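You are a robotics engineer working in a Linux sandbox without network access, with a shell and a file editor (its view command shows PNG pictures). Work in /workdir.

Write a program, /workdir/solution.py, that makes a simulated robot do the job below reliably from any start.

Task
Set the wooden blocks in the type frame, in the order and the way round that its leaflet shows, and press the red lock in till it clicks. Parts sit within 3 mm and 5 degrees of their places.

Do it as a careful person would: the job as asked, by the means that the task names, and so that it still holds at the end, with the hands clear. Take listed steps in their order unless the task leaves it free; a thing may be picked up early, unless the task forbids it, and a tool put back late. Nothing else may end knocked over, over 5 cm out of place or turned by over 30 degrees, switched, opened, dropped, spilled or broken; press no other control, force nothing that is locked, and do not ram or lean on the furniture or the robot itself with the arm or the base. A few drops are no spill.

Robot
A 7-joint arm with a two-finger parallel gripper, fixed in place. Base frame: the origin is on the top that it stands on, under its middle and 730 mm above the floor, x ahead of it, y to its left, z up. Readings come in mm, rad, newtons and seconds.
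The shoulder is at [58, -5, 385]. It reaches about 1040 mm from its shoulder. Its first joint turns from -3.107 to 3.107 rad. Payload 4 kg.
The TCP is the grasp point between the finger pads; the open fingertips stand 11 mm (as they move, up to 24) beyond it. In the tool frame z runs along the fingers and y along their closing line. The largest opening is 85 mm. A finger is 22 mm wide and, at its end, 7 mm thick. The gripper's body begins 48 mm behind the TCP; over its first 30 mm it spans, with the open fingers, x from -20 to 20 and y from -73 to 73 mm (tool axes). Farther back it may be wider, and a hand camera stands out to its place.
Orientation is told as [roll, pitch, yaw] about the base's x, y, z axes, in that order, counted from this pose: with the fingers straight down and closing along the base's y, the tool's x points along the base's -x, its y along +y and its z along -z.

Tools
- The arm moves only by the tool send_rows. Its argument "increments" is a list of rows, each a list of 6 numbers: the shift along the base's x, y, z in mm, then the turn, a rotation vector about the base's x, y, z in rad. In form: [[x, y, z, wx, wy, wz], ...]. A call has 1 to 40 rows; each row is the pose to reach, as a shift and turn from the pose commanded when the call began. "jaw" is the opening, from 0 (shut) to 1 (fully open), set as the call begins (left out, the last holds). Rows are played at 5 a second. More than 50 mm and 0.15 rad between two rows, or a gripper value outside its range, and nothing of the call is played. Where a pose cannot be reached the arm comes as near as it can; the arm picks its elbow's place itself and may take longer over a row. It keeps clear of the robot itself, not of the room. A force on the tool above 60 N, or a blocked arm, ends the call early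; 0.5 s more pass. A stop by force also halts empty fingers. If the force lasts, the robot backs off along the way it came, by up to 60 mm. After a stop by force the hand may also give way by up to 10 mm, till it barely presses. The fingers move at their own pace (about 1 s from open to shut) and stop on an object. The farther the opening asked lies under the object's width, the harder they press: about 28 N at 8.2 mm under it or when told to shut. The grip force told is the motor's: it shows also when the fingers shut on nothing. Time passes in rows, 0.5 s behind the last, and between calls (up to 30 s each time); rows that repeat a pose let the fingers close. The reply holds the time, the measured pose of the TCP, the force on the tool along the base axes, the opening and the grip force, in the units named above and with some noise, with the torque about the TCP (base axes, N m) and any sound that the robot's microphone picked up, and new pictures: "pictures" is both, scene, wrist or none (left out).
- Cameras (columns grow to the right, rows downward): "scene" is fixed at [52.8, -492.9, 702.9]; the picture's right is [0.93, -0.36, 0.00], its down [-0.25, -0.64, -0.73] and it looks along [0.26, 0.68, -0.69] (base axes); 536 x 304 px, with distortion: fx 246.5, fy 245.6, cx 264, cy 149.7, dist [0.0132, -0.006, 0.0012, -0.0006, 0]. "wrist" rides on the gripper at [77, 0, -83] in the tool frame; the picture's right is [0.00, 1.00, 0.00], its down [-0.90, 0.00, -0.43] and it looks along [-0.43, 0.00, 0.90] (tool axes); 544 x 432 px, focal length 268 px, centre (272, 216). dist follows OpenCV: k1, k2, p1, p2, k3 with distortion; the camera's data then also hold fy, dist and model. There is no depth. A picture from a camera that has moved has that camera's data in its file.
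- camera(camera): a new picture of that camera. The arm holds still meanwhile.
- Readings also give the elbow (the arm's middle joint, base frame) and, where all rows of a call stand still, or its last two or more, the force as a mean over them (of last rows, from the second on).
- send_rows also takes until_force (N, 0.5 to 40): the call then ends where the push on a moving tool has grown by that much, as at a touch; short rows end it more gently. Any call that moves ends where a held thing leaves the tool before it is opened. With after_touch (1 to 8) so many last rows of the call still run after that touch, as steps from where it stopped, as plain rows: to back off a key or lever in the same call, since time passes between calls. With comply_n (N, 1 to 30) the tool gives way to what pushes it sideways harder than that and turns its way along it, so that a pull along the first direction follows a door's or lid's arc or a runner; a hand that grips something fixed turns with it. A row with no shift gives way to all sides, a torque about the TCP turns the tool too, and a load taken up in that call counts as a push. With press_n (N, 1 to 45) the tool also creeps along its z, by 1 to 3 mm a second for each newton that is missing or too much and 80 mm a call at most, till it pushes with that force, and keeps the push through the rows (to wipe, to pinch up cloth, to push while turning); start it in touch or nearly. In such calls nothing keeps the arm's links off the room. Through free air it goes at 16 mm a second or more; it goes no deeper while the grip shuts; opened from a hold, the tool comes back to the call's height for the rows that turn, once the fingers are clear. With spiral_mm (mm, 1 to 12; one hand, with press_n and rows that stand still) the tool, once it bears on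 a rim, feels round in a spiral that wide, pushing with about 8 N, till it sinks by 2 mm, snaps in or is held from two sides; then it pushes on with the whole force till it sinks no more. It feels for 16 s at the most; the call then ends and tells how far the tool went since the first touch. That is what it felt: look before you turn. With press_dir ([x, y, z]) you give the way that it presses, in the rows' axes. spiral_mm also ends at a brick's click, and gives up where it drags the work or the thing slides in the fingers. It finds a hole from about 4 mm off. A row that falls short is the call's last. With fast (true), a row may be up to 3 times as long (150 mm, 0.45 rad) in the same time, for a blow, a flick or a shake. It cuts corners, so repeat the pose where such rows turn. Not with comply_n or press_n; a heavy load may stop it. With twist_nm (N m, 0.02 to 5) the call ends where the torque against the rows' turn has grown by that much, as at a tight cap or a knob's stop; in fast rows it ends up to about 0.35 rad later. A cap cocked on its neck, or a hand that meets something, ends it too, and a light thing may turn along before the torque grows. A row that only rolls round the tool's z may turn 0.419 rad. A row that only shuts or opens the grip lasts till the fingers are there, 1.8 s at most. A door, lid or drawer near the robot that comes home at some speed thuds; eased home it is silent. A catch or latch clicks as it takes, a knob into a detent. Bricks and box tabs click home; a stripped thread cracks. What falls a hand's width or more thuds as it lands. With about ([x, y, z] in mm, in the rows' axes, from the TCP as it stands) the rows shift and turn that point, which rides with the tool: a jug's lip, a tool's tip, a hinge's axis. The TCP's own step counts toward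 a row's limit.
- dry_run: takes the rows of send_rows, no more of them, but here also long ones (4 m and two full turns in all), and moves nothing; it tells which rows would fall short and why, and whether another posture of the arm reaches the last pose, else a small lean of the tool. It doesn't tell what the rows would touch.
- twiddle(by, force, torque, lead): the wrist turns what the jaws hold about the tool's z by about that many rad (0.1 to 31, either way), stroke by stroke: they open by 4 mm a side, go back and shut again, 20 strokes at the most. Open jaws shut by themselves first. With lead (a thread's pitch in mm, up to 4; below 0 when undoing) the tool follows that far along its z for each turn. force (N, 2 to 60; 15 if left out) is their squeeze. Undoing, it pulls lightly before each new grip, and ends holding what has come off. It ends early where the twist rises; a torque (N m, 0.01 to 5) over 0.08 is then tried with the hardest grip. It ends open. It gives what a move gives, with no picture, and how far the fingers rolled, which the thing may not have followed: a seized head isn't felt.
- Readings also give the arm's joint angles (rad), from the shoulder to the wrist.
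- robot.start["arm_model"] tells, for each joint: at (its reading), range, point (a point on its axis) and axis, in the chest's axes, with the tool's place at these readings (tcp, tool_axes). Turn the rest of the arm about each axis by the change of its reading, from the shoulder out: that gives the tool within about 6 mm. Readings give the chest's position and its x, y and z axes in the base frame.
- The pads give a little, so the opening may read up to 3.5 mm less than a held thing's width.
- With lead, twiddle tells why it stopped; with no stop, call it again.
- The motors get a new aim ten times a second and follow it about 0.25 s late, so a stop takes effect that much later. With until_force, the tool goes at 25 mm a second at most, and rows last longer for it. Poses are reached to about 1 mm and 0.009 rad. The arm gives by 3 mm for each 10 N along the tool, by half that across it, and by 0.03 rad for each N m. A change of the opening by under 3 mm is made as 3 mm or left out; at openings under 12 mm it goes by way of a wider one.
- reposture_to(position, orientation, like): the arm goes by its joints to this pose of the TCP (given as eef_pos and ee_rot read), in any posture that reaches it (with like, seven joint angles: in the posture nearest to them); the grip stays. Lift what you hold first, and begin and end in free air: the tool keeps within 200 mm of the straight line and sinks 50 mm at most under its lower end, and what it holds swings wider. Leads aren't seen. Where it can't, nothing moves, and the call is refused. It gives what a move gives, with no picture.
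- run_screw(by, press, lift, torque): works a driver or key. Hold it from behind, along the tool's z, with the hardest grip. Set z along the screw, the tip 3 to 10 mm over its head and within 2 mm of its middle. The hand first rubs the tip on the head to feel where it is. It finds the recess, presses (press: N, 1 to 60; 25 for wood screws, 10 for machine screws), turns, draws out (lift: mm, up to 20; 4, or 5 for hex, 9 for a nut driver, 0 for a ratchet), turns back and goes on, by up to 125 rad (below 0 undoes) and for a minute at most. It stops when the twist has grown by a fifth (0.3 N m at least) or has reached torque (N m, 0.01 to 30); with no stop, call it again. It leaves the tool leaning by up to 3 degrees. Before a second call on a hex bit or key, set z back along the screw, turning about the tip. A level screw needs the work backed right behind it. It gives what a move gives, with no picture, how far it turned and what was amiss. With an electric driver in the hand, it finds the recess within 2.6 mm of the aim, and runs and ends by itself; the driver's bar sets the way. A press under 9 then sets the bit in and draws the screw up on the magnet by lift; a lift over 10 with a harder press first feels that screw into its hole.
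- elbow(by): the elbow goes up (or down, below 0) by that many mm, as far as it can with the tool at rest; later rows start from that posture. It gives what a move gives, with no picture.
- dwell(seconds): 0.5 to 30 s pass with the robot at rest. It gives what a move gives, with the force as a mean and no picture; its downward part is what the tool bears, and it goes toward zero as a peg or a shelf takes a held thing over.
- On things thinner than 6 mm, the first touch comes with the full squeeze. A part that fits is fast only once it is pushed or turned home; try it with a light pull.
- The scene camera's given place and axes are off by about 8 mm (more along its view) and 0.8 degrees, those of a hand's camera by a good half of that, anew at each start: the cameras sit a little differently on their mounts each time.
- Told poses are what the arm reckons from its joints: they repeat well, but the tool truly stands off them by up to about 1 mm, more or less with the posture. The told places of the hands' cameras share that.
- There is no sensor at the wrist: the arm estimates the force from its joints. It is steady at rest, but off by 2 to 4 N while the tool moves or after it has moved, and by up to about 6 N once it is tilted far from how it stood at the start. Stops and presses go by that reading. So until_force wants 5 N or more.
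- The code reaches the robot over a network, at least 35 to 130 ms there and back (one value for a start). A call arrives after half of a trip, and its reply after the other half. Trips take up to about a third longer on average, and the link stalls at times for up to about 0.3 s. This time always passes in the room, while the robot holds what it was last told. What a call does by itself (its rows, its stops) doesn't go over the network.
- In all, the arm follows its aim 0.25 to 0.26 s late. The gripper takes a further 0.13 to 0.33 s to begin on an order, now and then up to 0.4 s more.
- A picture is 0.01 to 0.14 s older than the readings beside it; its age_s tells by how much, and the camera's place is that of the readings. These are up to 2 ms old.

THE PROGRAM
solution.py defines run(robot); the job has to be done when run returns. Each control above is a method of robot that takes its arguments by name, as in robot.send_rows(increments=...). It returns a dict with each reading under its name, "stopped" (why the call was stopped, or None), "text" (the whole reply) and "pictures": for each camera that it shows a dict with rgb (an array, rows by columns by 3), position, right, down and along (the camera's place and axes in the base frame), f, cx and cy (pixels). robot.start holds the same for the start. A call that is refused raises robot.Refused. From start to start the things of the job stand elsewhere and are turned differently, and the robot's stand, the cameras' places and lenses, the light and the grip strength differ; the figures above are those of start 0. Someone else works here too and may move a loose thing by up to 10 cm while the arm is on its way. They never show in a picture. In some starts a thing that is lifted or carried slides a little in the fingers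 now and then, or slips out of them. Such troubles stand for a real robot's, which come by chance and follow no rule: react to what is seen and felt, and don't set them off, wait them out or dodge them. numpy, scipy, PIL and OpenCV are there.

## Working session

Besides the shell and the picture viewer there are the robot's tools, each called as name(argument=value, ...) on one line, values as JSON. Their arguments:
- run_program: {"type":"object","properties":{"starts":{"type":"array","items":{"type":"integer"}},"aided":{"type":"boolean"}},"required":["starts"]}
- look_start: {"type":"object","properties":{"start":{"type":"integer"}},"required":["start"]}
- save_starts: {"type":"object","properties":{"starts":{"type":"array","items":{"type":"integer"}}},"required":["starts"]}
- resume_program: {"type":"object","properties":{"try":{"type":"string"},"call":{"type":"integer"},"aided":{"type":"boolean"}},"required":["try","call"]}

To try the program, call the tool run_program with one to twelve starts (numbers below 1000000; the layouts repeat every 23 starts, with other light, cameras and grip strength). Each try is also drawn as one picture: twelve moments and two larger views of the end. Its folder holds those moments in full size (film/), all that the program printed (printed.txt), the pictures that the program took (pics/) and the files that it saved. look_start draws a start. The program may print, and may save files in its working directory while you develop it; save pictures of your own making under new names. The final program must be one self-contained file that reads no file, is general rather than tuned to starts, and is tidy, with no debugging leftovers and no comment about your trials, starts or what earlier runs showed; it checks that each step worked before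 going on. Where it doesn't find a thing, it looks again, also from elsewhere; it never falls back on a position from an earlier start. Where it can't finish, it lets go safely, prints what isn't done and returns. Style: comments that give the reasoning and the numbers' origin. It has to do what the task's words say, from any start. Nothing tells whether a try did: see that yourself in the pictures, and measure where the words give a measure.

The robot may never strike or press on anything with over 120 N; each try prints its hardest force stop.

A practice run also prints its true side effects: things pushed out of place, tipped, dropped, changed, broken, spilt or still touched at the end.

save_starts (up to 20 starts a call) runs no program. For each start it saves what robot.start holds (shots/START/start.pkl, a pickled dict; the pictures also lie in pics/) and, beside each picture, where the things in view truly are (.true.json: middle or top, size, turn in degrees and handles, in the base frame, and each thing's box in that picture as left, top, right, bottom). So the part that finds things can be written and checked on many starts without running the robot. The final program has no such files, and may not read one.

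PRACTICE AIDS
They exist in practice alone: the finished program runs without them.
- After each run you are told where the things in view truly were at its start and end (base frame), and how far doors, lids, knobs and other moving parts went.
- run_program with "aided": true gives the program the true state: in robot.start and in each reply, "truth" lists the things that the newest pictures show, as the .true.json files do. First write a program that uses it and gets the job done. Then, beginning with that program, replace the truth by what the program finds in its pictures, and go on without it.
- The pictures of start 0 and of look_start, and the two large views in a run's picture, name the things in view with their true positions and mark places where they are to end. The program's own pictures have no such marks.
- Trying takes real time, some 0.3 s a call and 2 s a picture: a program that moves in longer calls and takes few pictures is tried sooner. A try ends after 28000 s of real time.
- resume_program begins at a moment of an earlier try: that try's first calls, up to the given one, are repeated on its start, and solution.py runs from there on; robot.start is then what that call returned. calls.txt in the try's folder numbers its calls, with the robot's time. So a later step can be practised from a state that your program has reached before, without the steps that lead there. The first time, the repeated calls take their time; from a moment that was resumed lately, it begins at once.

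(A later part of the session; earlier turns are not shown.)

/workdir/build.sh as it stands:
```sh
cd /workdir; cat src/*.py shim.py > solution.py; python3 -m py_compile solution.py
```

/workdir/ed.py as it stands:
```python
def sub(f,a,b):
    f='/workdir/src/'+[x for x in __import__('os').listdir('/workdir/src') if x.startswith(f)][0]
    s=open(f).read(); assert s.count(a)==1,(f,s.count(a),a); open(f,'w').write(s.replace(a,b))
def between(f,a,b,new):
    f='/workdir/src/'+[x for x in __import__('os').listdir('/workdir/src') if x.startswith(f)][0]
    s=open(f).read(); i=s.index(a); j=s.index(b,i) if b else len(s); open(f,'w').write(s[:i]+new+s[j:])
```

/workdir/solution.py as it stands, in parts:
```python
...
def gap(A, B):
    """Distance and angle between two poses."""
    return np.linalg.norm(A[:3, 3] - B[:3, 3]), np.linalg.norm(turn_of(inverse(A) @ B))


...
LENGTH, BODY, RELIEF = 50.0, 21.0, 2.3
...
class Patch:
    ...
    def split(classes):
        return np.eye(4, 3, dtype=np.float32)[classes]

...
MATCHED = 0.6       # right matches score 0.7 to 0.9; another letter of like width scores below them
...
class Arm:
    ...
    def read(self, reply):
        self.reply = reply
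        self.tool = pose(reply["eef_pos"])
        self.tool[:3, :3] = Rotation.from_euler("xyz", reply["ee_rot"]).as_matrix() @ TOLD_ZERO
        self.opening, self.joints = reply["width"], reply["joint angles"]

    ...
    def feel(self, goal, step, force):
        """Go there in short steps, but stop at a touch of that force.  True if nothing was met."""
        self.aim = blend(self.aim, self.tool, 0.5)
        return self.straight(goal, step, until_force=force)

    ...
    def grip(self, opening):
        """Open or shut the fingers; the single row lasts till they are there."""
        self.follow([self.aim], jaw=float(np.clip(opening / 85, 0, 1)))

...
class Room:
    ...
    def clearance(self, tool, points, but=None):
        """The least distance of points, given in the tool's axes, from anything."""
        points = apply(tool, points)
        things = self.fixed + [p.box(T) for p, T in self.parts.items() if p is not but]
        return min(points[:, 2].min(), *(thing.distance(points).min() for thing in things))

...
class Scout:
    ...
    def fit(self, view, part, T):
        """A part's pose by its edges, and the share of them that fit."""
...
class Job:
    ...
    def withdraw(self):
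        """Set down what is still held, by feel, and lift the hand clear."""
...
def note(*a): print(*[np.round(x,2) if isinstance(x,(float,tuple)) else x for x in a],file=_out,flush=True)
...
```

```bash
cd /workdir && cat > tmp/e3.py <<'EOF'
import sys; sys.path.insert(0,'/workdir')
from ed import sub, between
sub('f','''CELLS = np.array([(x, y, BODY) for x in range(-380, 381, 40) for y in range(-220, 261, 40)], float)
''','''CELLS = np.array([(x, y, BODY) for x in range(-380, 381, 40) for y in range(-220, 261, 40)], float)
# Shares of edge points that fit.  A true pose has some 0.9; chance edges bear out a false one
# by up to a half.  It takes more to believe in a new pose than to keep an old one.
KEEP, BELIEVE = 0.55, 0.75
''')
sub('f','''if support < 0.55 or score < MATCHED and support < 0.8:''','''if support < KEEP or score < MATCHED and support < 0.8:''')
sub('f','''if support > 0.75 and room.clearance(''','''if support > BELIEVE and room.clearance(''')
sub('f','''                if support > 0.75:
''','''                if support > BELIEVE:
''')
sub('f','''        if best[1] < 0.55:
''','''        if best[1] < KEEP:
''')
sub('f','''        """Fit camera, frame and parts together.  True if it holds: then nine edge points in ten fit."""
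''','''        """Fit camera, frame and parts together.  True if the edges bear it out."""
''')
sub('f','''        return support > 0.7
''','''        return support > BELIEVE
''')
sub('f','''        if support < 0.6 or abs(right - left) < 0.15:
''','''        # The pin tells the frame's two ends apart, so it has to show at one of them alone.
        if support < KEEP or abs(right - left) < 0.15:
''')
sub('f','''        if len(alone) < 6:
''','''        if len(alone) < 6:                      # too few to fix the camera's six unknowns
''')
sub('f','''            if merit < 0.35:
''','''            if merit < 0.35:                    # about KEEP times MATCHED
''')
sub('f','''        if part not in self.parts or np.any(np.greater(gap(self.parts[part], believed), (6, 0.1))):
''','''        # If it has been moved by more than the open fingers allow for, the grip is planned anew.
        if part not in self.parts or np.any(np.greater(gap(self.parts[part], believed), (6, 0.1))):
''')
sub('f','''        if not arm.feel(tool, 3, 8):
''','''        # Touches count from 6 to 8 N, as the force reads up to 4 N wrong while the tool moves.
        if not arm.feel(tool, 3, 8):
''')
sub('f','''        arm.grip(grip.span - 10)
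''','''        arm.grip(grip.span - 10)                # the full squeeze comes at 8.2 under the width
''')
sub('f','''        for _ in range(80):
''','''        for _ in range(80):                     # ten attempts a part
''')
sub('f','''    job.withdraw()
''','''    finally:
        job.withdraw()
''')
sub('f','''        for _ in range(2):
            place = room.way_in''','''        # Two tries at the row; a part that isn't due or won't go in is left on the bench.
        for _ in range(2):
            place = room.way_in''')
sub('f','''class Job:
''','''class Job:
    """Moves the parts, one at a time, and checks each move by the fingers' opening and by sight."""

''')
sub('e','''    """Ways to take a part that lies at T between two of its faces, the plainest first."""
''','''    """Ways to take a part that lies at T between two of its faces, the plainest first.

    The fingers close along one of the part's axes, lean about it, are shifted sideways,
    reach to a depth below the part's middle, and open by a spare beyond its width.
    """
''')
sub('e','''        if abs(closing[2]) > 0.6:
''','''        if abs(closing[2]) > 0.6:               # any steeper, and one finger lies under the part
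''')
sub('e','''            cost = (20 * max(''','''            # A square, centred, deep grip with wide fingers is the safest.
            cost = (20 * max(''')
sub('e','''            if area > 70:
''','''            if area > 70:                       # square mm; about a third of the usual hold
''')
sub('e','''        spots = spots[(room > 55)''','''        # Room for the part's half diagonal and a finger, at an easy distance for the arm.
        spots = spots[(room > 55)''')
sub('a','''into the channel by feel, slide it up to its neighbour, look again.  A part that can't
go straight in (out of the wrist's range, hemmed in, tumbled) is first set down afresh.
''','''into the channel by feel, slide it up to its neighbour, look again.  A part that can't
go straight in (out of the wrist's range, hemmed in, tumbled) is first set down afresh;
one that is moved or lost is sought again.  The row is looked over before it is locked.
''')
EOF
python3 tmp/e3.py && sh build.sh && cat > final.sh <<'EOF'
cd /workdir; cat src/*.py | grep -v '^ *note(' > solution.py; python3 -m py_compile solution.py
EOF
sh final.sh && cat > lint.py <<'EOF'
import ast,re,builtins,collections
s=open('solution.py').read(); t=ast.parse(s)
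words=collections.Counter(re.findall(r'[A-Za-z_]\w*',s))
for n in ast.walk(t):
    if isinstance(n,(ast.FunctionDef,ast.ClassDef)) and words[n.name]<2 and not n.name.startswith('__'): print('unused def',n.name)
    if isinstance(n,ast.FunctionDef):
        st={m.id for m in ast.walk(n) if isinstance(m,ast.Name) and isinstance(m.ctx,ast.Store)}|{a.arg for a in n.args.args}
        ld={m.id for m in ast.walk(n) if isinstance(m,ast.Name) and isinstance(m.ctx,ast.Load)}
        u=st-ld-{'_','self','cls'}
        if u: print('unused local',n.name,u)
    if isinstance(n,ast.Attribute) and isinstance(n.ctx,ast.Store) and words[n.attr]<2: print('unused attr',n.attr)
defined={m.id for m in ast.walk(t) if isinstance(m,ast.Name) and isinstance(m.ctx,ast.Store)}|{n.name for n in ast.walk(t) if isinstance(n,(ast.FunctionDef,ast.ClassDef))}|{a.arg for n in ast.walk(t) if isinstance(n,ast.arguments) for a in n.args+[x for x in (n.vararg,n.kwarg) if x]}|set(dir(builtins))|{'np','cv2','copy','functools','itertools','Rotation','why'}
print('undefined',{m.id for m in ast.walk(t) if isinstance(m,ast.Name)}-defined)
for n in t.body:
    if isinstance(n,ast.Assign):
        for m in ast.walk(n.targets[0]):
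            if isinstance(m,ast.Name) and words[m.id]<2: print('unused const',m.id)
print('lines',s.count('\n'),'longest',max(map(len,s.split('\n'))), [w for w in ('note','truth','open(','pickle','trial','debug') if w in s])
EOF
python3 lint.py; grep -n "note\|open(" solution.py; head -16 solution.py
```

```text
unused local snap {'row'}
unused local edges {'eye'}
undefined set()
lines 1736 longest 106 ['note', 'truth']
1517:        """Whether the part is still in the fingers; if it isn't, note where it was lost."""
"""Set the wood type in its frame as the leaflet shows, and press the red lock home.

The leaflet reads "set mirror-wise, from the left": drop, T, N, I, R, P, leaf, all
upright when the frame's brass pin is on the right, and last the lock, onto the pin.

The program finds the frame, calibrates the hand camera on it, and then takes part
after part: look, grip by the two ends, measure how it sits in the fingers, lower it
into the channel by feel, slide it up to its neighbour, look again.  A part that can't
go straight in (out of the wrist's range, hemmed in, tumbled) is first set down afresh;
one that is moved or lost is sought again.  The row is looked over before it is locked.

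Lengths are mm, angles rad, forces N.  A pose is a 4 x 4 matrix in the base frame.
"""
import copy
import functools
import itertools
```

run_program(starts=[70,73,79])

```text
start 70: the program ran to its end; ended at 316 s after 186 calls; force stops 0; side effects: none; picture: runs/022_start70/film.png
truly, at the start (base frame, mm): drop block middle [390.0, 298.0, 12.0], turned -31.0 degrees; letter t block middle [460.0, 83.0, 12.0], turned -42.0 degrees; letter n block middle [462.0, -28.0, 12.0], turned -131.0 degrees; letter i block middle [173.0, -25.0, 12.0], turned 20.0 degrees; letter r block middle [354.0, -3.0, 12.0], turned -61.0 degrees; letter p block middle [236.0, -176.0, 12.0], turned -96.0 degrees; leaf block middle [567.0, 137.0, 12.0], turned -3.0 degrees; red lock middle [285.0, -60.0, 10.0], turned 49.0 degrees; scrap tray middle [650.0, 417.0, 13.0], turned 45.0 degrees; type leaflet middle [163.0, 408.0, 133.0], turned 41.0 degrees
truly, at the end (base frame, mm): drop block middle [254.0, 21.0, 20.0], turned 45.0 degrees; letter t block middle [275.0, 42.0, 20.0], turned 45.0 degrees; letter n block middle [300.0, 67.0, 20.0], turned -135.0 degrees; letter i block middle [321.0, 87.0, 20.0], turned 45.0 degrees; letter r block middle [341.0, 107.0, 20.0], turned 45.0 degrees; letter p block middle [366.0, 133.0, 20.0], turned 45.0 degrees; leaf block middle [393.0, 161.0, 20.0], turned 45.0 degrees; red lock middle [419.0, 185.0, 18.0], turned -135.0 degrees; type leaflet middle [163.0, 408.0, 133.0], turned 41.0 degrees; scrap tray middle [650.0, 417.0, 13.0], turned 45.0 degrees
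truly, parts that move: kit box inner wall turns from 90 (shut) to 0 (open) degrees: 0 at the start, 0 to 0 on the way, 0 at the end

start 73: the program ran to its end; ended at 313 s after 168 calls; force stops 0; side effects: none; picture: runs/022_start73/film.png
truly, at the start (base frame, mm): drop block middle [599.0, 73.0, 12.0], turned 82.0 degrees; letter t block middle [556.0, 180.0, 12.0], turned 65.0 degrees; letter n block middle [356.0, 156.0, 12.0], turned -51.0 degrees; letter i block middle [247.0, -68.0, 12.0], turned -114.0 degrees; letter r block middle [473.0, 319.0, 12.0], turned 94.0 degrees; letter p block middle [477.0, 67.0, 12.0], turned -84.0 degrees; leaf block middle [461.0, -85.0, 12.0], turned 142.0 degrees; red lock middle [592.0, 243.0, 10.0], turned -140.0 degrees
truly, at the end (base frame, mm): drop block middle [290.0, -14.0, 20.0], turned 45.0 degrees; letter t block middle [310.0, 6.0, 20.0], turned 45.0 degrees; letter n block middle [336.0, 31.0, 20.0], turned 45.0 degrees; letter i block middle [357.0, 52.0, 20.0], turned -135.0 degrees; letter r block middle [376.0, 72.0, 20.0], turned 45.0 degrees; letter p block middle [402.0, 97.0, 20.0], turned 45.0 degrees; leaf block middle [429.0, 125.0, 20.0], turned 45.0 degrees; red lock middle [454.0, 150.0, 18.0], turned -135.0 degrees; type leaflet middle [252.0, 314.0, 133.0], turned 48.0 degrees; scrap tray middle [686.0, 382.0, 13.0], turned 45.0 degrees

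start 79: the program ran to its end; ended at 266 s after 149 calls; force stops 0; side effects: none; picture: runs/022_start79/film.png
truly, at the start (base frame, mm): drop block middle [634.0, 129.0, 12.0], turned -165.0 degrees; letter t block middle [512.0, 91.0, 12.0], turned -89.0 degrees; letter n block middle [556.0, 14.0, 12.0], turned 10.0 degrees; letter i block middle [179.0, 81.0, 12.0], turned -79.0 degrees; letter r block middle [509.0, 367.0, 12.0], turned -65.0 degrees; letter p block middle [414.0, -50.0, 12.0], turned 21.0 degrees; leaf block middle [446.0, 13.0, 12.0], turned -135.0 degrees; red lock middle [303.0, 169.0, 10.0], turned -174.0 degrees
truly, at the end (base frame, mm): drop block middle [289.0, -14.0, 20.0], turned 45.0 degrees; letter t block middle [310.0, 6.0, 20.0], turned 45.0 degrees; letter n block middle [335.0, 31.0, 20.0], turned 45.0 degrees; letter i block middle [356.0, 52.0, 20.0], turned -135.0 degrees; letter r block middle [376.0, 72.0, 20.0], turned 45.0 degrees; letter p block middle [401.0, 98.0, 20.0], turned 45.0 degrees; leaf block middle [429.0, 126.0, 20.0], turned 45.0 degrees; red lock middle [454.0, 150.0, 18.0], turned -135.0 degrees; type leaflet middle [224.0, 316.0, 133.0], turned 54.0 degrees; scrap tray middle [686.0, 382.0, 13.0], turned 45.0 degrees
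```

run_program(starts=[12,13,14,15,16,17,18,19,20,21,22])

```text
start 12: the program ran to its end; ended at 1334 s after 1038 calls; force stops 0; side effects: pressed on wally- with the arm or base; picture: runs/023_start12/film.png
truly, at the start (base frame, mm): drop block middle [658.0, 211.0, 12.0], turned -135.0 degrees; letter t block middle [583.0, 149.0, 12.0], turned 12.0 degrees; letter n block middle [583.0, 262.0, 12.0], turned 50.0 degrees; letter i block middle [382.0, -8.0, 12.0], turned 150.0 degrees; letter r block middle [502.0, 333.0, 12.0], turned -76.0 degrees; letter p block middle [402.0, -132.0, 12.0], turned 179.0 degrees; leaf block middle [374.0, 246.0, 12.0], turned -116.0 degrees; red lock middle [484.0, -25.0, 10.0], turned 103.0 degrees; type leaflet middle [290.0, 399.0, 133.0], turned 48.0 degrees
truly, at the end (base frame, mm): drop block middle [325.0, 21.0, 20.0], turned 46.0 degrees; letter t block middle [264.0, 87.0, 12.0], turned 35.0 degrees; letter n block middle [583.0, 262.0, 12.0], turned 50.0 degrees; letter i block middle [382.0, -8.0, 12.0], turned 150.0 degrees; letter r block middle [502.0, 333.0, 12.0], turned -76.0 degrees; letter p block middle [402.0, -132.0, 12.0], turned 179.0 degrees; leaf block middle [374.0, 246.0, 12.0], turned -116.0 degrees; red lock middle [484.0, -25.0, 10.0], turned 103.0 degrees; type leaflet middle [290.0, 399.0, 133.0], turned 48.0 degrees; blue ink middle [191.0, -283.0, 14.0], turned 65.0 degrees
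Not done: too many attempts failed.  The lock is not pressed in; blocks not set: T, N, I, R, P, leaf.

start 13: the program ran to its end; ended at 401 s after 212 calls; force stops 0; side effects: none; picture: runs/023_start13/film.png
truly, at the start (base frame, mm): drop block middle [435.0, 322.0, 12.0], turned 54.0 degrees; letter t block middle [553.0, 372.0, 12.0], turned -95.0 degrees; letter n block middle [352.0, 255.0, 12.0], turned 95.0 degrees; letter i block middle [240.0, -16.0, 12.0], turned -93.0 degrees; letter r block middle [481.0, 130.0, 12.0], turned -35.0 degrees; letter p block middle [190.0, -88.0, 12.0], turned -83.0 degrees; leaf block middle [416.0, 3.0, 12.0], turned 101.0 degrees; red lock middle [571.0, 203.0, 10.0], turned 3.0 degrees; type leaflet middle [220.0, 342.0, 133.0], turned 57.0 degrees; scrap tray middle [686.0, 453.0, 13.0], turned 45.0 degrees
truly, at the end (base frame, mm): drop block middle [290.0, 57.0, 20.0], turned 45.0 degrees; letter t block middle [311.0, 77.0, 20.0], turned 45.0 degrees; letter n block middle [336.0, 103.0, 20.0], turned -135.0 degrees; letter i block middle [357.0, 123.0, 20.0], turned -135.0 degrees; letter r block middle [377.0, 143.0, 20.0], turned 45.0 degrees; letter p block middle [401.0, 169.0, 20.0], turned 45.0 degrees; leaf block middle [429.0, 196.0, 20.0], turned 45.0 degrees; red lock middle [454.0, 221.0, 18.0], turned 45.0 degrees; type leaflet middle [220.0, 342.0, 133.0], turned 57.0 degrees; scrap tray middle [686.0, 453.0, 13.0], turned 45.0 degrees
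truly, parts that move: kit box inner wall turns from 90 (shut) to 0 (open) degrees: 0 at the start, 0 to 0 on the way, 0 at the end; kit box wall top turns from 90 (shut) to 0 (open) degrees: -0 at the start, -0 to -0 on the way, -0 at the end; kit box front wall turns from 90 (shut) to 0 (open) degrees: -0 at the start, -0 to -0 on the way, -0 at the end; kit box left front ear turns from 90 (shut) to 0 (open) degrees: -0 at the start, -0 to -0 on the way, -0 at the end

start 14: the program ran to its end; ended at 292 s after 160 calls; force stops 0; side effects: none; picture: runs/023_start14/film.png
truly, at the start (base frame, mm): drop block middle [598.0, -88.0, 12.0], turned -5.0 degrees; letter t block middle [274.0, -111.0, 12.0], turned -171.0 degrees; letter n block middle [389.0, -303.0, 12.0], turned -111.0 degrees; letter i block middle [109.0, -251.0, 12.0], turned 137.0 degrees; letter r block middle [510.0, -107.0, 12.0], turned 145.0 degrees; letter p block middle [176.0, -83.0, 12.0], turned 48.0 degrees; leaf block middle [145.0, -344.0, 12.0], turned 46.0 degrees; red lock middle [477.0, -345.0, 10.0], turned 160.0 degrees; type leaflet middle [413.0, 91.0, 133.0], turned -2.0 degrees
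truly, at the end (base frame, mm): drop block middle [244.0, -215.0, 20.0], turned 0.0 degrees; letter t block middle [273.0, -215.0, 20.0], turned 0.0 degrees; letter n block middle [310.0, -215.0, 20.0], turned 0.0 degrees; letter i block middle [339.0, -215.0, 20.0], turned -180.0 degrees; letter r block middle [367.0, -215.0, 20.0], turned 0.0 degrees; letter p block middle [403.0, -215.0, 20.0], turned 0.0 degrees; leaf block middle [442.0, -215.0, 20.0], turned 0.0 degrees; red lock middle [477.0, -215.0, 18.0], turned -180.0 degrees; type leaflet middle [413.0, 91.0, 133.0], turned -2.0 degrees; scrap tray middle [805.0, -215.0, 13.0], turned 0.0 degrees
truly, parts that move: kit box inner wall turns from 90 (shut) to 0 (open) degrees: 0 at the start, 0 to 0 on the way, 0 at the end; kit box wall top turns from 90 (shut) to 0 (open) degrees: -0 at the start, -0 to -0 on the way, -0 at the end; kit box front wall turns from 90 (shut) to 0 (open) degrees: -0 at the start, -0 to -0 on the way, -0 at the end; kit box left front ear turns from 90 (shut) to 0 (open) degrees: -0 at the start, -0 to -0 on the way, -0 at the end

start 15: the program ran to its end; ended at 279 s after 149 calls; force stops 0; side effects: none; picture: runs/023_start15/film.png
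truly, at the start (base frame, mm): drop block middle [629.0, 160.0, 12.0], turned 146.0 degrees; letter t block middle [576.0, 397.0, 12.0], turned 75.0 degrees; letter n block middle [500.0, 79.0, 12.0], turned 49.0 degrees; letter i block middle [348.0, -15.0, 12.0], turned -81.0 degrees; letter r block middle [505.0, -18.0, 12.0], turned -43.0 degrees; letter p block middle [274.0, 180.0, 12.0], turned -145.0 degrees; leaf block middle [296.0, -93.0, 12.0], turned 93.0 degrees; red lock middle [466.0, 340.0, 10.0], turned -151.0 degrees; blue ink middle [156.0, -247.0, 14.0], turned 65.0 degrees
truly, at the end (base frame, mm): drop block middle [290.0, 56.0, 20.0], turned 45.0 degrees; letter t block middle [310.0, 76.0, 20.0], turned 45.0 degrees; letter n block middle [335.0, 102.0, 20.0], turned 45.0 degrees; letter i block middle [356.0, 122.0, 20.0], turned 45.0 degrees; letter r block middle [376.0, 143.0, 20.0], turned 45.0 degrees; letter p block middle [401.0, 168.0, 20.0], turned 46.0 degrees; leaf block middle [429.0, 195.0, 20.0], turned 45.0 degrees; red lock middle [454.0, 221.0, 18.0], turned -135.0 degrees; type leaflet middle [221.0, 332.0, 133.0], turned 54.0 degrees; scrap tray middle [686.0, 453.0, 13.0], turned 45.0 degrees

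start 16: the program ran to its end; ended at 273 s after 149 calls; force stops 0; side effects: none; picture: runs/023_start16/film.png
truly, at the start (base frame, mm): drop block middle [632.0, -323.0, 12.0], turned 179.0 degrees; letter t block middle [452.0, -346.0, 12.0], turned 78.0 degrees; letter n block middle [320.0, -143.0, 12.0], turned 76.0 degrees; letter i block middle [77.0, -368.0, 12.0], turned -61.0 degrees; letter r block middle [157.0, -230.0, 12.0], turned -153.0 degrees; letter p block middle [323.0, -342.0, 12.0], turned 101.0 degrees; leaf block middle [174.0, -315.0, 12.0], turned -3.0 degrees; red lock middle [565.0, -106.0, 10.0], turned 13.0 degrees; type leaflet middle [384.0, 78.0, 133.0], turned 7.0 degrees; scrap tray middle [805.0, -215.0, 13.0], turned 0.0 degrees
truly, at the end (base frame, mm): drop block middle [244.0, -215.0, 20.0], turned 0.0 degrees; letter t block middle [273.0, -215.0, 20.0], turned 0.0 degrees; letter n block middle [309.0, -215.0, 20.0], turned 180.0 degrees; letter i block middle [338.0, -215.0, 20.0], turned 0.0 degrees; letter r block middle [366.0, -215.0, 20.0], turned 0.0 degrees; letter p block middle [402.0, -215.0, 20.0], turned 0.0 degrees; leaf block middle [441.0, -215.0, 20.0], turned 0.0 degrees; red lock middle [477.0, -215.0, 18.0], turned 0.0 degrees; type leaflet middle [384.0, 78.0, 133.0], turned 7.0 degrees; scrap tray middle [805.0, -215.0, 13.0], turned 0.0 degrees
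truly, parts that move: kit box inner wall turns from 90 (shut) to 0 (open) degrees: 0 at the start, 0 to 0 on the way, 0 at the end; kit box wall top turns from 90 (shut) to 0 (open) degrees: -0 at the start, -0 to -0 on the way, -0 at the end; kit box left front ear turns from 90 (shut) to 0 (open) degrees: -0 at the start, -0 to -0 on the way, -0 at the end; kit box front wall turns from 90 (shut) to 0 (open) degrees: -0 at the start, -0 to -0 on the way, -0 at the end

start 17: the program ran to its end; ended at 277 s after 161 calls; force stops 0; side effects: none; picture: runs/023_start17/film.png
truly, at the start (base frame, mm): drop block middle [418.0, -399.0, 12.0], turned -122.0 degrees; letter t block middle [338.0, -300.0, 12.0], turned 137.0 degrees; letter n block middle [276.0, -394.0, 12.0], turned -4.0 degrees; letter i block middle [437.0, -104.0, 12.0], turned -32.0 degrees; letter r block middle [658.0, -212.0, 12.0], turned 0.0 degrees; letter p block middle [248.0, -290.0, 12.0], turned -18.0 degrees; leaf block middle [52.0, -303.0, 12.0], turned 20.0 degrees; red lock middle [543.0, -91.0, 10.0], turned -6.0 degrees; type leaflet middle [429.0, 87.0, 133.0], turned -10.0 degrees; scrap tray middle [805.0, -215.0, 13.0], turned 0.0 degrees
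truly, at the end (base frame, mm): drop block middle [244.0, -215.0, 20.0], turned 0.0 degrees; letter t block middle [273.0, -215.0, 20.0], turned 0.0 degrees; letter n block middle [309.0, -215.0, 20.0], turned 0.0 degrees; letter i block middle [338.0, -215.0, 20.0], turned 0.0 degrees; letter r block middle [366.0, -215.0, 20.0], turned 0.0 degrees; letter p block middle [403.0, -215.0, 20.0], turned 0.0 degrees; leaf block middle [442.0, -215.0, 20.0], turned 0.0 degrees; red lock middle [477.0, -215.0, 18.0], turned 0.0 degrees; type leaflet middle [429.0, 87.0, 133.0], turned -10.0 degrees; scrap tray middle [805.0, -215.0, 13.0], turned 0.0 degrees
truly, parts that move: kit box inner wall turns from 90 (shut) to 0 (open) degrees: 0 at the start, 0 to 0 on the way, 0 at the end; kit box wall top turns from 90 (shut) to 0 (open) degrees: -0 at the start, -0 to -0 on the way, -0 at the end; kit box left front ear turns from 90 (shut) to 0 (open) degrees: -0 at the start, -0 to -0 on the way, -0 at the end; kit box front wall turns from 90 (shut) to 0 (open) degrees: -0 at the start, -0 to -0 on the way, -0 at the end

start 18: the program ran to its end; ended at 267 s after 152 calls; force stops 0; side effects: none; picture: runs/023_start18/film.png
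truly, at the start (base frame, mm): drop block middle [485.0, 140.0, 12.0], turned 50.0 degrees; letter t block middle [415.0, 274.0, 12.0], turned -105.0 degrees; letter n block middle [342.0, -126.0, 12.0], turned 25.0 degrees; letter i block middle [467.0, 43.0, 12.0], turned 178.0 degrees; letter r block middle [487.0, 390.0, 12.0], turned 21.0 degrees; letter p block middle [406.0, -32.0, 12.0], turned 82.0 degrees; leaf block middle [292.0, 224.0, 12.0], turned 54.0 degrees; red lock middle [585.0, 311.0, 10.0], turned 145.0 degrees; scrap tray middle [650.0, 417.0, 13.0], turned 45.0 degrees
truly, at the end (base frame, mm): drop block middle [254.0, 21.0, 20.0], turned 45.0 degrees; letter t block middle [275.0, 42.0, 20.0], turned 45.0 degrees; letter n block middle [300.0, 67.0, 20.0], turned 45.0 degrees; letter i block middle [321.0, 88.0, 20.0], turned -135.0 degrees; letter r block middle [341.0, 108.0, 20.0], turned 45.0 degrees; letter p block middle [366.0, 133.0, 20.0], turned 45.0 degrees; leaf block middle [394.0, 161.0, 20.0], turned 45.0 degrees; red lock middle [419.0, 185.0, 18.0], turned -135.0 degrees; scrap tray middle [650.0, 417.0, 13.0], turned 45.0 degrees; type leaflet middle [172.0, 460.0, 133.0], turned 45.0 degrees

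start 19: the program ran to its end; ended at 119 s after 22 calls; force stops 0; side effects: none; picture: runs/023_start19/film.png
truly, at the start (base frame, mm): drop block middle [366.0, 445.0, 12.0], turned -26.0 degrees; letter t block middle [41.0, 343.0, 12.0], turned 22.0 degrees; letter n block middle [276.0, 130.0, 12.0], turned 140.0 degrees; letter i block middle [-103.0, 178.0, 12.0], turned 41.0 degrees; letter r block middle [222.0, 468.0, 12.0], turned -150.0 degrees; letter p block middle [146.0, 156.0, 12.0], turned 55.0 degrees; leaf block middle [335.0, 258.0, 12.0], turned 154.0 degrees; red lock middle [395.0, 371.0, 10.0], turned -165.0 degrees; type leaflet middle [-162.0, 401.0, 133.0], turned 52.0 degrees
truly, at the end (base frame, mm): drop block middle [366.0, 445.0, 12.0], turned -26.0 degrees; letter t block middle [41.0, 343.0, 12.0], turned 22.0 degrees; letter n block middle [276.0, 130.0, 12.0], turned 140.0 degrees; letter i block middle [-103.0, 178.0, 12.0], turned 41.0 degrees; letter r block middle [222.0, 468.0, 12.0], turned -150.0 degrees; letter p block middle [146.0, 156.0, 12.0], turned 55.0 degrees; leaf block middle [335.0, 258.0, 12.0], turned 154.0 degrees; red lock middle [395.0, 371.0, 10.0], turned -165.0 degrees; scrap tray middle [438.0, 559.0, 13.0], turned 45.0 degrees
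Not done: the type frame was not found.  The lock is not pressed in; blocks not set: drop, T, N, I, R, P, leaf.

start 20: the program ran to its end; ended at 283 s after 160 calls; force stops 0; side effects: none; picture: runs/023_start20/film.png
truly, at the start (base frame, mm): drop block middle [637.0, -259.0, 12.0], turned 149.0 degrees; letter t block middle [619.0, -174.0, 12.0], turned -61.0 degrees; letter n block middle [447.0, -343.0, 12.0], turned -61.0 degrees; letter i block middle [298.0, -145.0, 12.0], turned -119.0 degrees; letter r block middle [376.0, -69.0, 12.0], turned 147.0 degrees; letter p block middle [162.0, -151.0, 12.0], turned -139.0 degrees; leaf block middle [273.0, -351.0, 12.0], turned 77.0 degrees; red lock middle [563.0, -379.0, 10.0], turned -67.0 degrees; type leaflet middle [438.0, 89.0, 133.0], turned 1.0 degrees
truly, at the end (base frame, mm): drop block middle [244.0, -215.0, 20.0], turned 0.0 degrees; letter t block middle [273.0, -215.0, 20.0], turned 0.0 degrees; letter n block middle [309.0, -215.0, 20.0], turned 0.0 degrees; letter i block middle [339.0, -215.0, 20.0], turned 179.0 degrees; letter r block middle [367.0, -215.0, 20.0], turned -1.0 degrees; letter p block middle [402.0, -215.0, 20.0], turned 0.0 degrees; leaf block middle [442.0, -215.0, 20.0], turned 0.0 degrees; red lock middle [477.0, -215.0, 18.0], turned 0.0 degrees; type leaflet middle [438.0, 89.0, 133.0], turned 1.0 degrees; scrap tray middle [805.0, -215.0, 13.0], turned 0.0 degrees
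truly, parts that move: kit box inner wall turns from 90 (shut) to 0 (open) degrees: 0 at the start, 0 to 0 on the way, 0 at the end; kit box wall top turns from 90 (shut) to 0 (open) degrees: -0 at the start, -0 to -0 on the way, -0 at the end

start 21: the program ran to its end; ended at 266 s after 149 calls; force stops 0; side effects: none; picture: runs/023_start21/film.png
truly, at the start (base frame, mm): drop block middle [526.0, -331.0, 12.0], turned 35.0 degrees; letter t block middle [397.0, -152.0, 12.0], turned 94.0 degrees; letter n block middle [281.0, -122.0, 12.0], turned -72.0 degrees; letter i block middle [143.0, -228.0, 12.0], turned 119.0 degrees; letter r block middle [417.0, -319.0, 12.0], turned 139.0 degrees; letter p block middle [488.0, -124.0, 12.0], turned 37.0 degrees; leaf block middle [97.0, -347.0, 12.0], turned -48.0 degrees; red lock middle [652.0, -131.0, 10.0], turned 89.0 degrees
truly, at the end (base frame, mm): drop block middle [244.0, -215.0, 20.0], turned 0.0 degrees; letter t block middle [273.0, -215.0, 20.0], turned 0.0 degrees; letter n block middle [309.0, -215.0, 20.0], turned 0.0 degrees; letter i block middle [338.0, -215.0, 20.0], turned 180.0 degrees; letter r block middle [367.0, -216.0, 20.0], turned 0.0 degrees; letter p block middle [402.0, -215.0, 20.0], turned 0.0 degrees; leaf block middle [442.0, -215.0, 20.0], turned 0.0 degrees; red lock middle [477.0, -215.0, 18.0], turned 180.0 degrees; type leaflet middle [374.0, 97.0, 133.0], turned 8.0 degrees; scrap tray middle [805.0, -215.0, 13.0], turned 0.0 degrees
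truly, parts that move: kit box inner wall turns from 90 (shut) to 0 (open) degrees: 0 at the start, 0 to 0 on the way, 0 at the end; kit box wall top turns from 90 (shut) to 0 (open) degrees: -0 at the start, -0 to -0 on the way, -0 at the end; kit box left front ear turns from 90 (shut) to 0 (open) degrees: -0 at the start, -0 to -0 on the way, -0 at the end; kit box front wall turns from 90 (shut) to 0 (open) degrees: -0 at the start, -0 to -0 on the way, -0 at the end

start 22: the program ran to its end; ended at 269 s after 151 calls; force stops 0; side effects: none; picture: runs/023_start22/film.png
truly, at the start (base frame, mm): drop block middle [669.0, -323.0, 12.0], turned -12.0 degrees; letter t block middle [678.0, -22.0, 12.0], turned 137.0 degrees; letter n block middle [286.0, -386.0, 12.0], turned -101.0 degrees; letter i block middle [112.0, -367.0, 12.0], turned 117.0 degrees; letter r block middle [431.0, -109.0, 12.0], turned 73.0 degrees; letter p block middle [290.0, -115.0, 12.0], turned 19.0 degrees; leaf block middle [81.0, -300.0, 12.0], turned 99.0 degrees; red lock middle [388.0, -384.0, 10.0], turned -27.0 degrees; type leaflet middle [369.0, 98.0, 133.0], turned 6.0 degrees; scrap tray middle [805.0, -215.0, 13.0], turned 0.0 degrees
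truly, at the end (base frame, mm): drop block middle [244.0, -215.0, 20.0], turned 0.0 degrees; letter t block middle [273.0, -215.0, 20.0], turned 0.0 degrees; letter n block middle [309.0, -215.0, 20.0], turned 0.0 degrees; letter i block middle [338.0, -215.0, 20.0], turned 179.0 degrees; letter r block middle [366.0, -215.0, 20.0], turned -1.0 degrees; letter p block middle [402.0, -215.0, 20.0], turned -1.0 degrees; leaf block middle [441.0, -215.0, 20.0], turned -1.0 degrees; red lock middle [477.0, -215.0, 18.0], turned 0.0 degrees; type leaflet middle [369.0, 98.0, 133.0], turned 6.0 degrees; scrap tray middle [805.0, -215.0, 13.0], turned 0.0 degrees
truly, parts that move: kit box inner wall turns from 90 (shut) to 0 (open) degrees: 0 at the start, 0 to 0 on the way, 0 at the end
```

View /workdir/runs/023_start12/film.png

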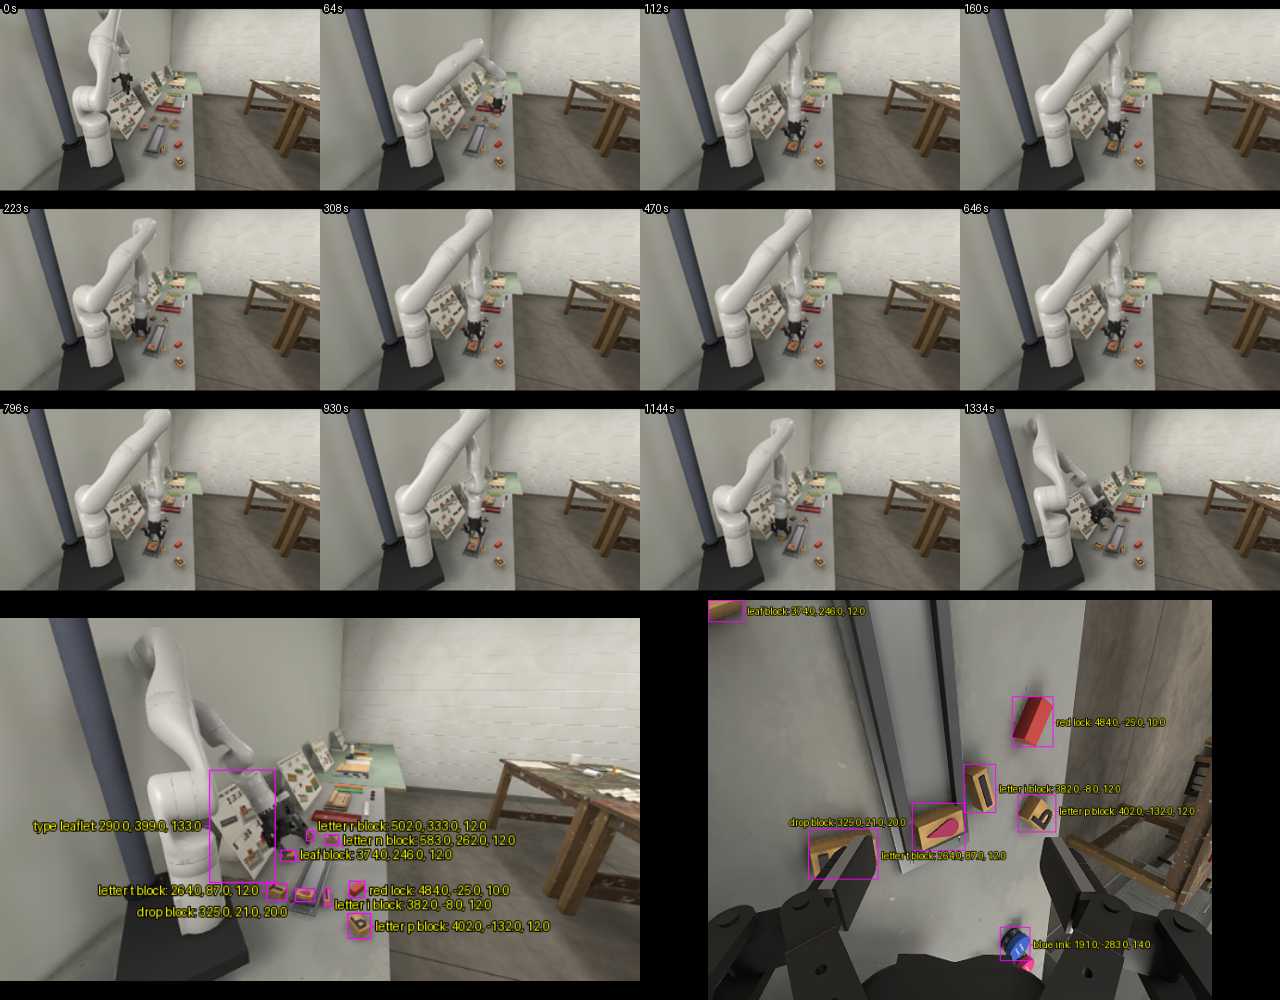

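View /workdir/runs/023_start19/film.png

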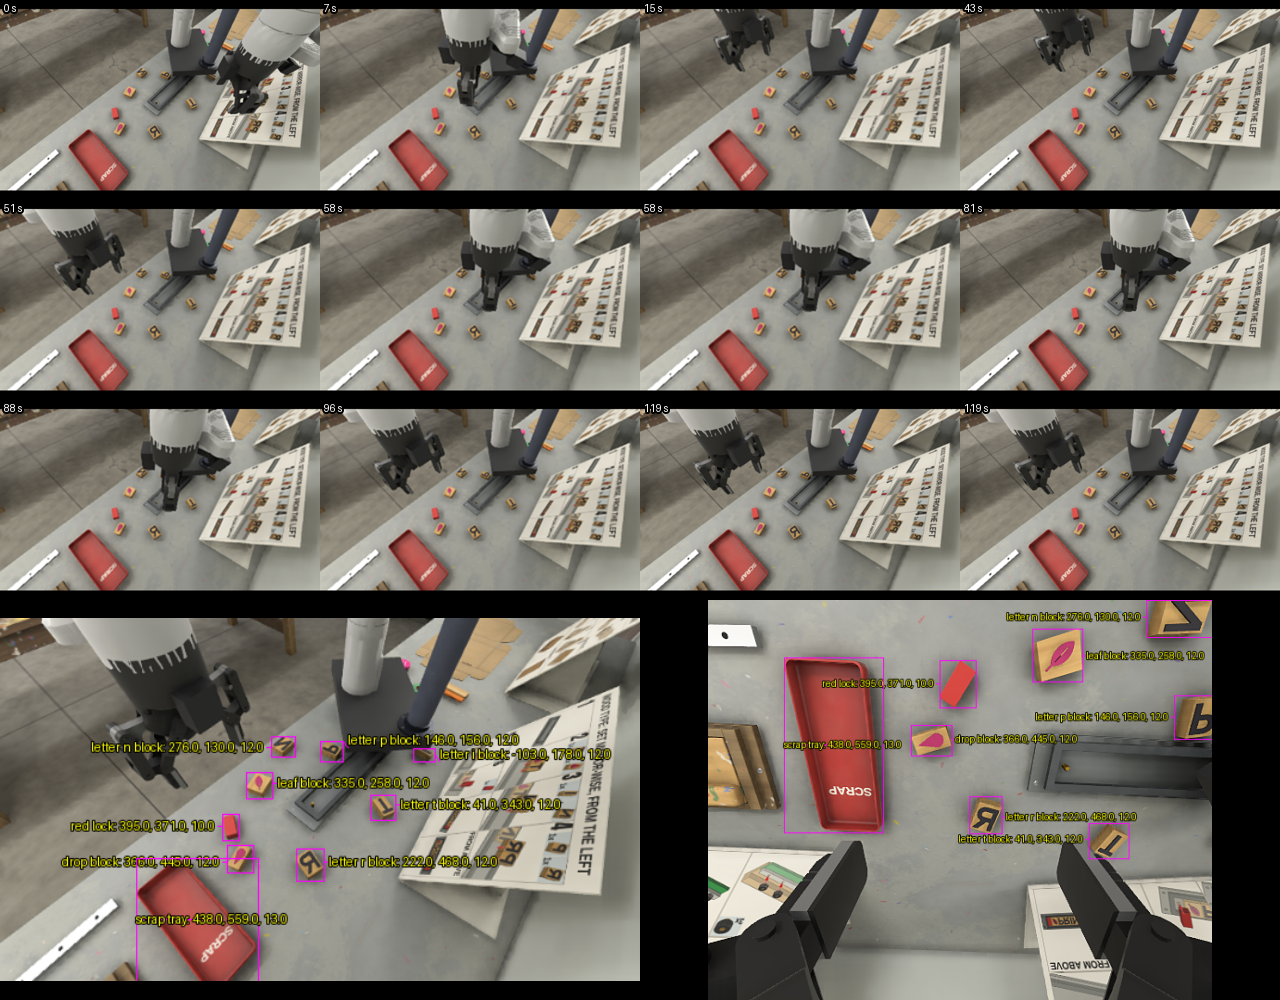

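```bash
cd /workdir && cp solution.py sol_final1.py; sed -n 1,75p runs/023_start12/calls.txt | cut -c1-170
```

```text
1 1.0 s send_rows
2 8.0 s send_rows
3 8.1 s camera
4 11.8 s send_rows
5 11.9 s camera
6 15.3 s send_rows
7 15.4 s camera
8 46.5 s send_rows
9 46.6 s camera
10 53.2 s send_rows
11 53.3 s camera
12 57.1 s send_rows
13 57.2 s camera
14 59.1 s send_rows
15 61.5 s send_rows
16 62.9 s send_rows
17 64.3 s send_rows
18 69.9 s send_rows
19 70.0 s camera
20 71.9 s send_rows
21 72.7 s send_rows
22 75.4 s send_rows
23 77.0 s send_rows
24 78.2 s send_rows
25 79.2 s send_rows
26 79.3 s camera
27 84.1 s send_rows
28 84.2 s camera
29 85.5 s send_rows
30 87.9 s send_rows
31 89.3 s send_rows
32 90.7 s send_rows
33 93.2 s send_rows
34 93.3 s camera
35 95.1 s send_rows
36 95.9 s send_rows
37 97.4 s send_rows
38 98.2 s send_rows
39 99.4 s send_rows
40 100.2 s send_rows
41 101.5 s send_rows
42 102.3 s send_rows
43 103.6 s send_rows
44 104.4 s send_rows
45 105.9 s send_rows
46 106.9 s send_rows
47 107.8 s send_rows
48 107.8 s camera
49 109.7 s send_rows
50 110.5 s send_rows
51 111.9 s send_rows
52 112.7 s send_rows
53 114.0 s send_rows
54 114.8 s send_rows
55 116.4 s send_rows
56 117.2 s send_rows
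57 118.9 s send_rows
58 119.7 s send_rows
59 121.2 s send_rows
60 122.2 s send_rows
61 123.7 s send_rows
62 123.8 s camera
63 128.1 s send_rows
64 129.3 s send_rows
65 130.3 s send_rows
66 131.2 s send_rows
67 131.2 s camera
68 132.7 s send_rows
69 135.1 s send_rows
70 136.3 s send_rows
71 137.7 s send_rows
72 139.1 s send_rows
73 139.2 s camera
74 141.1 s send_rows
75 141.9 s send_rows
```

```bash
cd /workdir && sh build.sh && sed -i 's/for _ in range(80):/for _ in range(3): /' solution.py && grep -n "range(3): *#" solution.py
```

```text
1732:        for _ in range(3):                      # ten attempts a part
```

run_program(starts=[12,19], aided=true)

```text
start 12: the program ran to its end; ended at 186 s after 119 calls; force stops 0; side effects: none; picture: runs/024_start12/film.png
truly, at the start (base frame, mm): drop block middle [658.0, 211.0, 12.0], turned -135.0 degrees; letter t block middle [583.0, 149.0, 12.0], turned 12.0 degrees; letter n block middle [583.0, 262.0, 12.0], turned 50.0 degrees; letter i block middle [382.0, -8.0, 12.0], turned 150.0 degrees; letter r block middle [502.0, 333.0, 12.0], turned -76.0 degrees; letter p block middle [402.0, -132.0, 12.0], turned 179.0 degrees; leaf block middle [374.0, 246.0, 12.0], turned -116.0 degrees; red lock middle [484.0, -25.0, 10.0], turned 103.0 degrees; type leaflet middle [290.0, 399.0, 133.0], turned 48.0 degrees
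truly, at the end (base frame, mm): drop block middle [325.0, 21.0, 20.0], turned 45.0 degrees; letter t block middle [309.0, 142.0, 12.0], turned 46.0 degrees; letter n block middle [583.0, 262.0, 12.0], turned 50.0 degrees; letter i block middle [382.0, -8.0, 12.0], turned 150.0 degrees; letter r block middle [502.0, 333.0, 12.0], turned -76.0 degrees; letter p block middle [402.0, -132.0, 12.0], turned 179.0 degrees; leaf block middle [374.0, 246.0, 12.0], turned -116.0 degrees; red lock middle [484.0, -25.0, 10.0], turned 103.0 degrees; type leaflet middle [290.0, 399.0, 133.0], turned 48.0 degrees
Not done: too many attempts failed.  The lock is not pressed in; blocks not set: T, N, I, R, P, leaf.

start 19: the program ran to its end; ended at 106 s after 22 calls; force stops 0; side effects: none; picture: runs/024_start19/film.png
truly, at the start (base frame, mm): drop block middle [366.0, 445.0, 12.0], turned -26.0 degrees; letter t block middle [41.0, 343.0, 12.0], turned 22.0 degrees; letter n block middle [276.0, 130.0, 12.0], turned 140.0 degrees; letter i block middle [-103.0, 178.0, 12.0], turned 41.0 degrees; letter r block middle [222.0, 468.0, 12.0], turned -150.0 degrees; letter p block middle [146.0, 156.0, 12.0], turned 55.0 degrees; leaf block middle [335.0, 258.0, 12.0], turned 154.0 degrees; red lock middle [395.0, 371.0, 10.0], turned -165.0 degrees; type leaflet middle [-162.0, 401.0, 133.0], turned 52.0 degrees
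truly, at the end (base frame, mm): drop block middle [366.0, 445.0, 12.0], turned -26.0 degrees; letter t block middle [41.0, 343.0, 12.0], turned 22.0 degrees; letter n block middle [276.0, 130.0, 12.0], turned 140.0 degrees; letter i block middle [-103.0, 178.0, 12.0], turned 41.0 degrees; letter r block middle [222.0, 468.0, 12.0], turned -150.0 degrees; letter p block middle [146.0, 156.0, 12.0], turned 55.0 degrees; leaf block middle [335.0, 258.0, 12.0], turned 154.0 degrees; red lock middle [395.0, 371.0, 10.0], turned -165.0 degrees; scrap tray middle [438.0, 559.0, 13.0], turned 45.0 degrees; type leaflet middle [-162.0, 401.0, 133.0], turned 52.0 degrees
Not done: the type frame was not found.  The lock is not pressed in; blocks not set: drop, T, N, I, R, P, leaf.
```

look_start(start=19)

```text
clock: 0.0
eef_pos: [23.8, 458.9, 257.6]
ee_rot: [0.0, -0.002, 0.003]
force: [0.0, 0.0, 0.0]
wrist_torque: [0.0, 0.0, 0.0]
width: 85.1
grasp_force: 0.1
joint angles: [1.552, 0.52, -0.143, 1.682, 0.089, 0.946, 1.417]
elbow: [70.2, 208.0, 751.1]
chest position: [-0.2, 0.2, 384.9]
chest axes: [[1.0, 0.0002, 0.0], [-0.0002, 1.0, 0.0], [0.0, 0.0, 1.0]]
pictures: runs/025_start19/pics/000_scene.png, runs/025_start19/pics/000_wrist.png
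```

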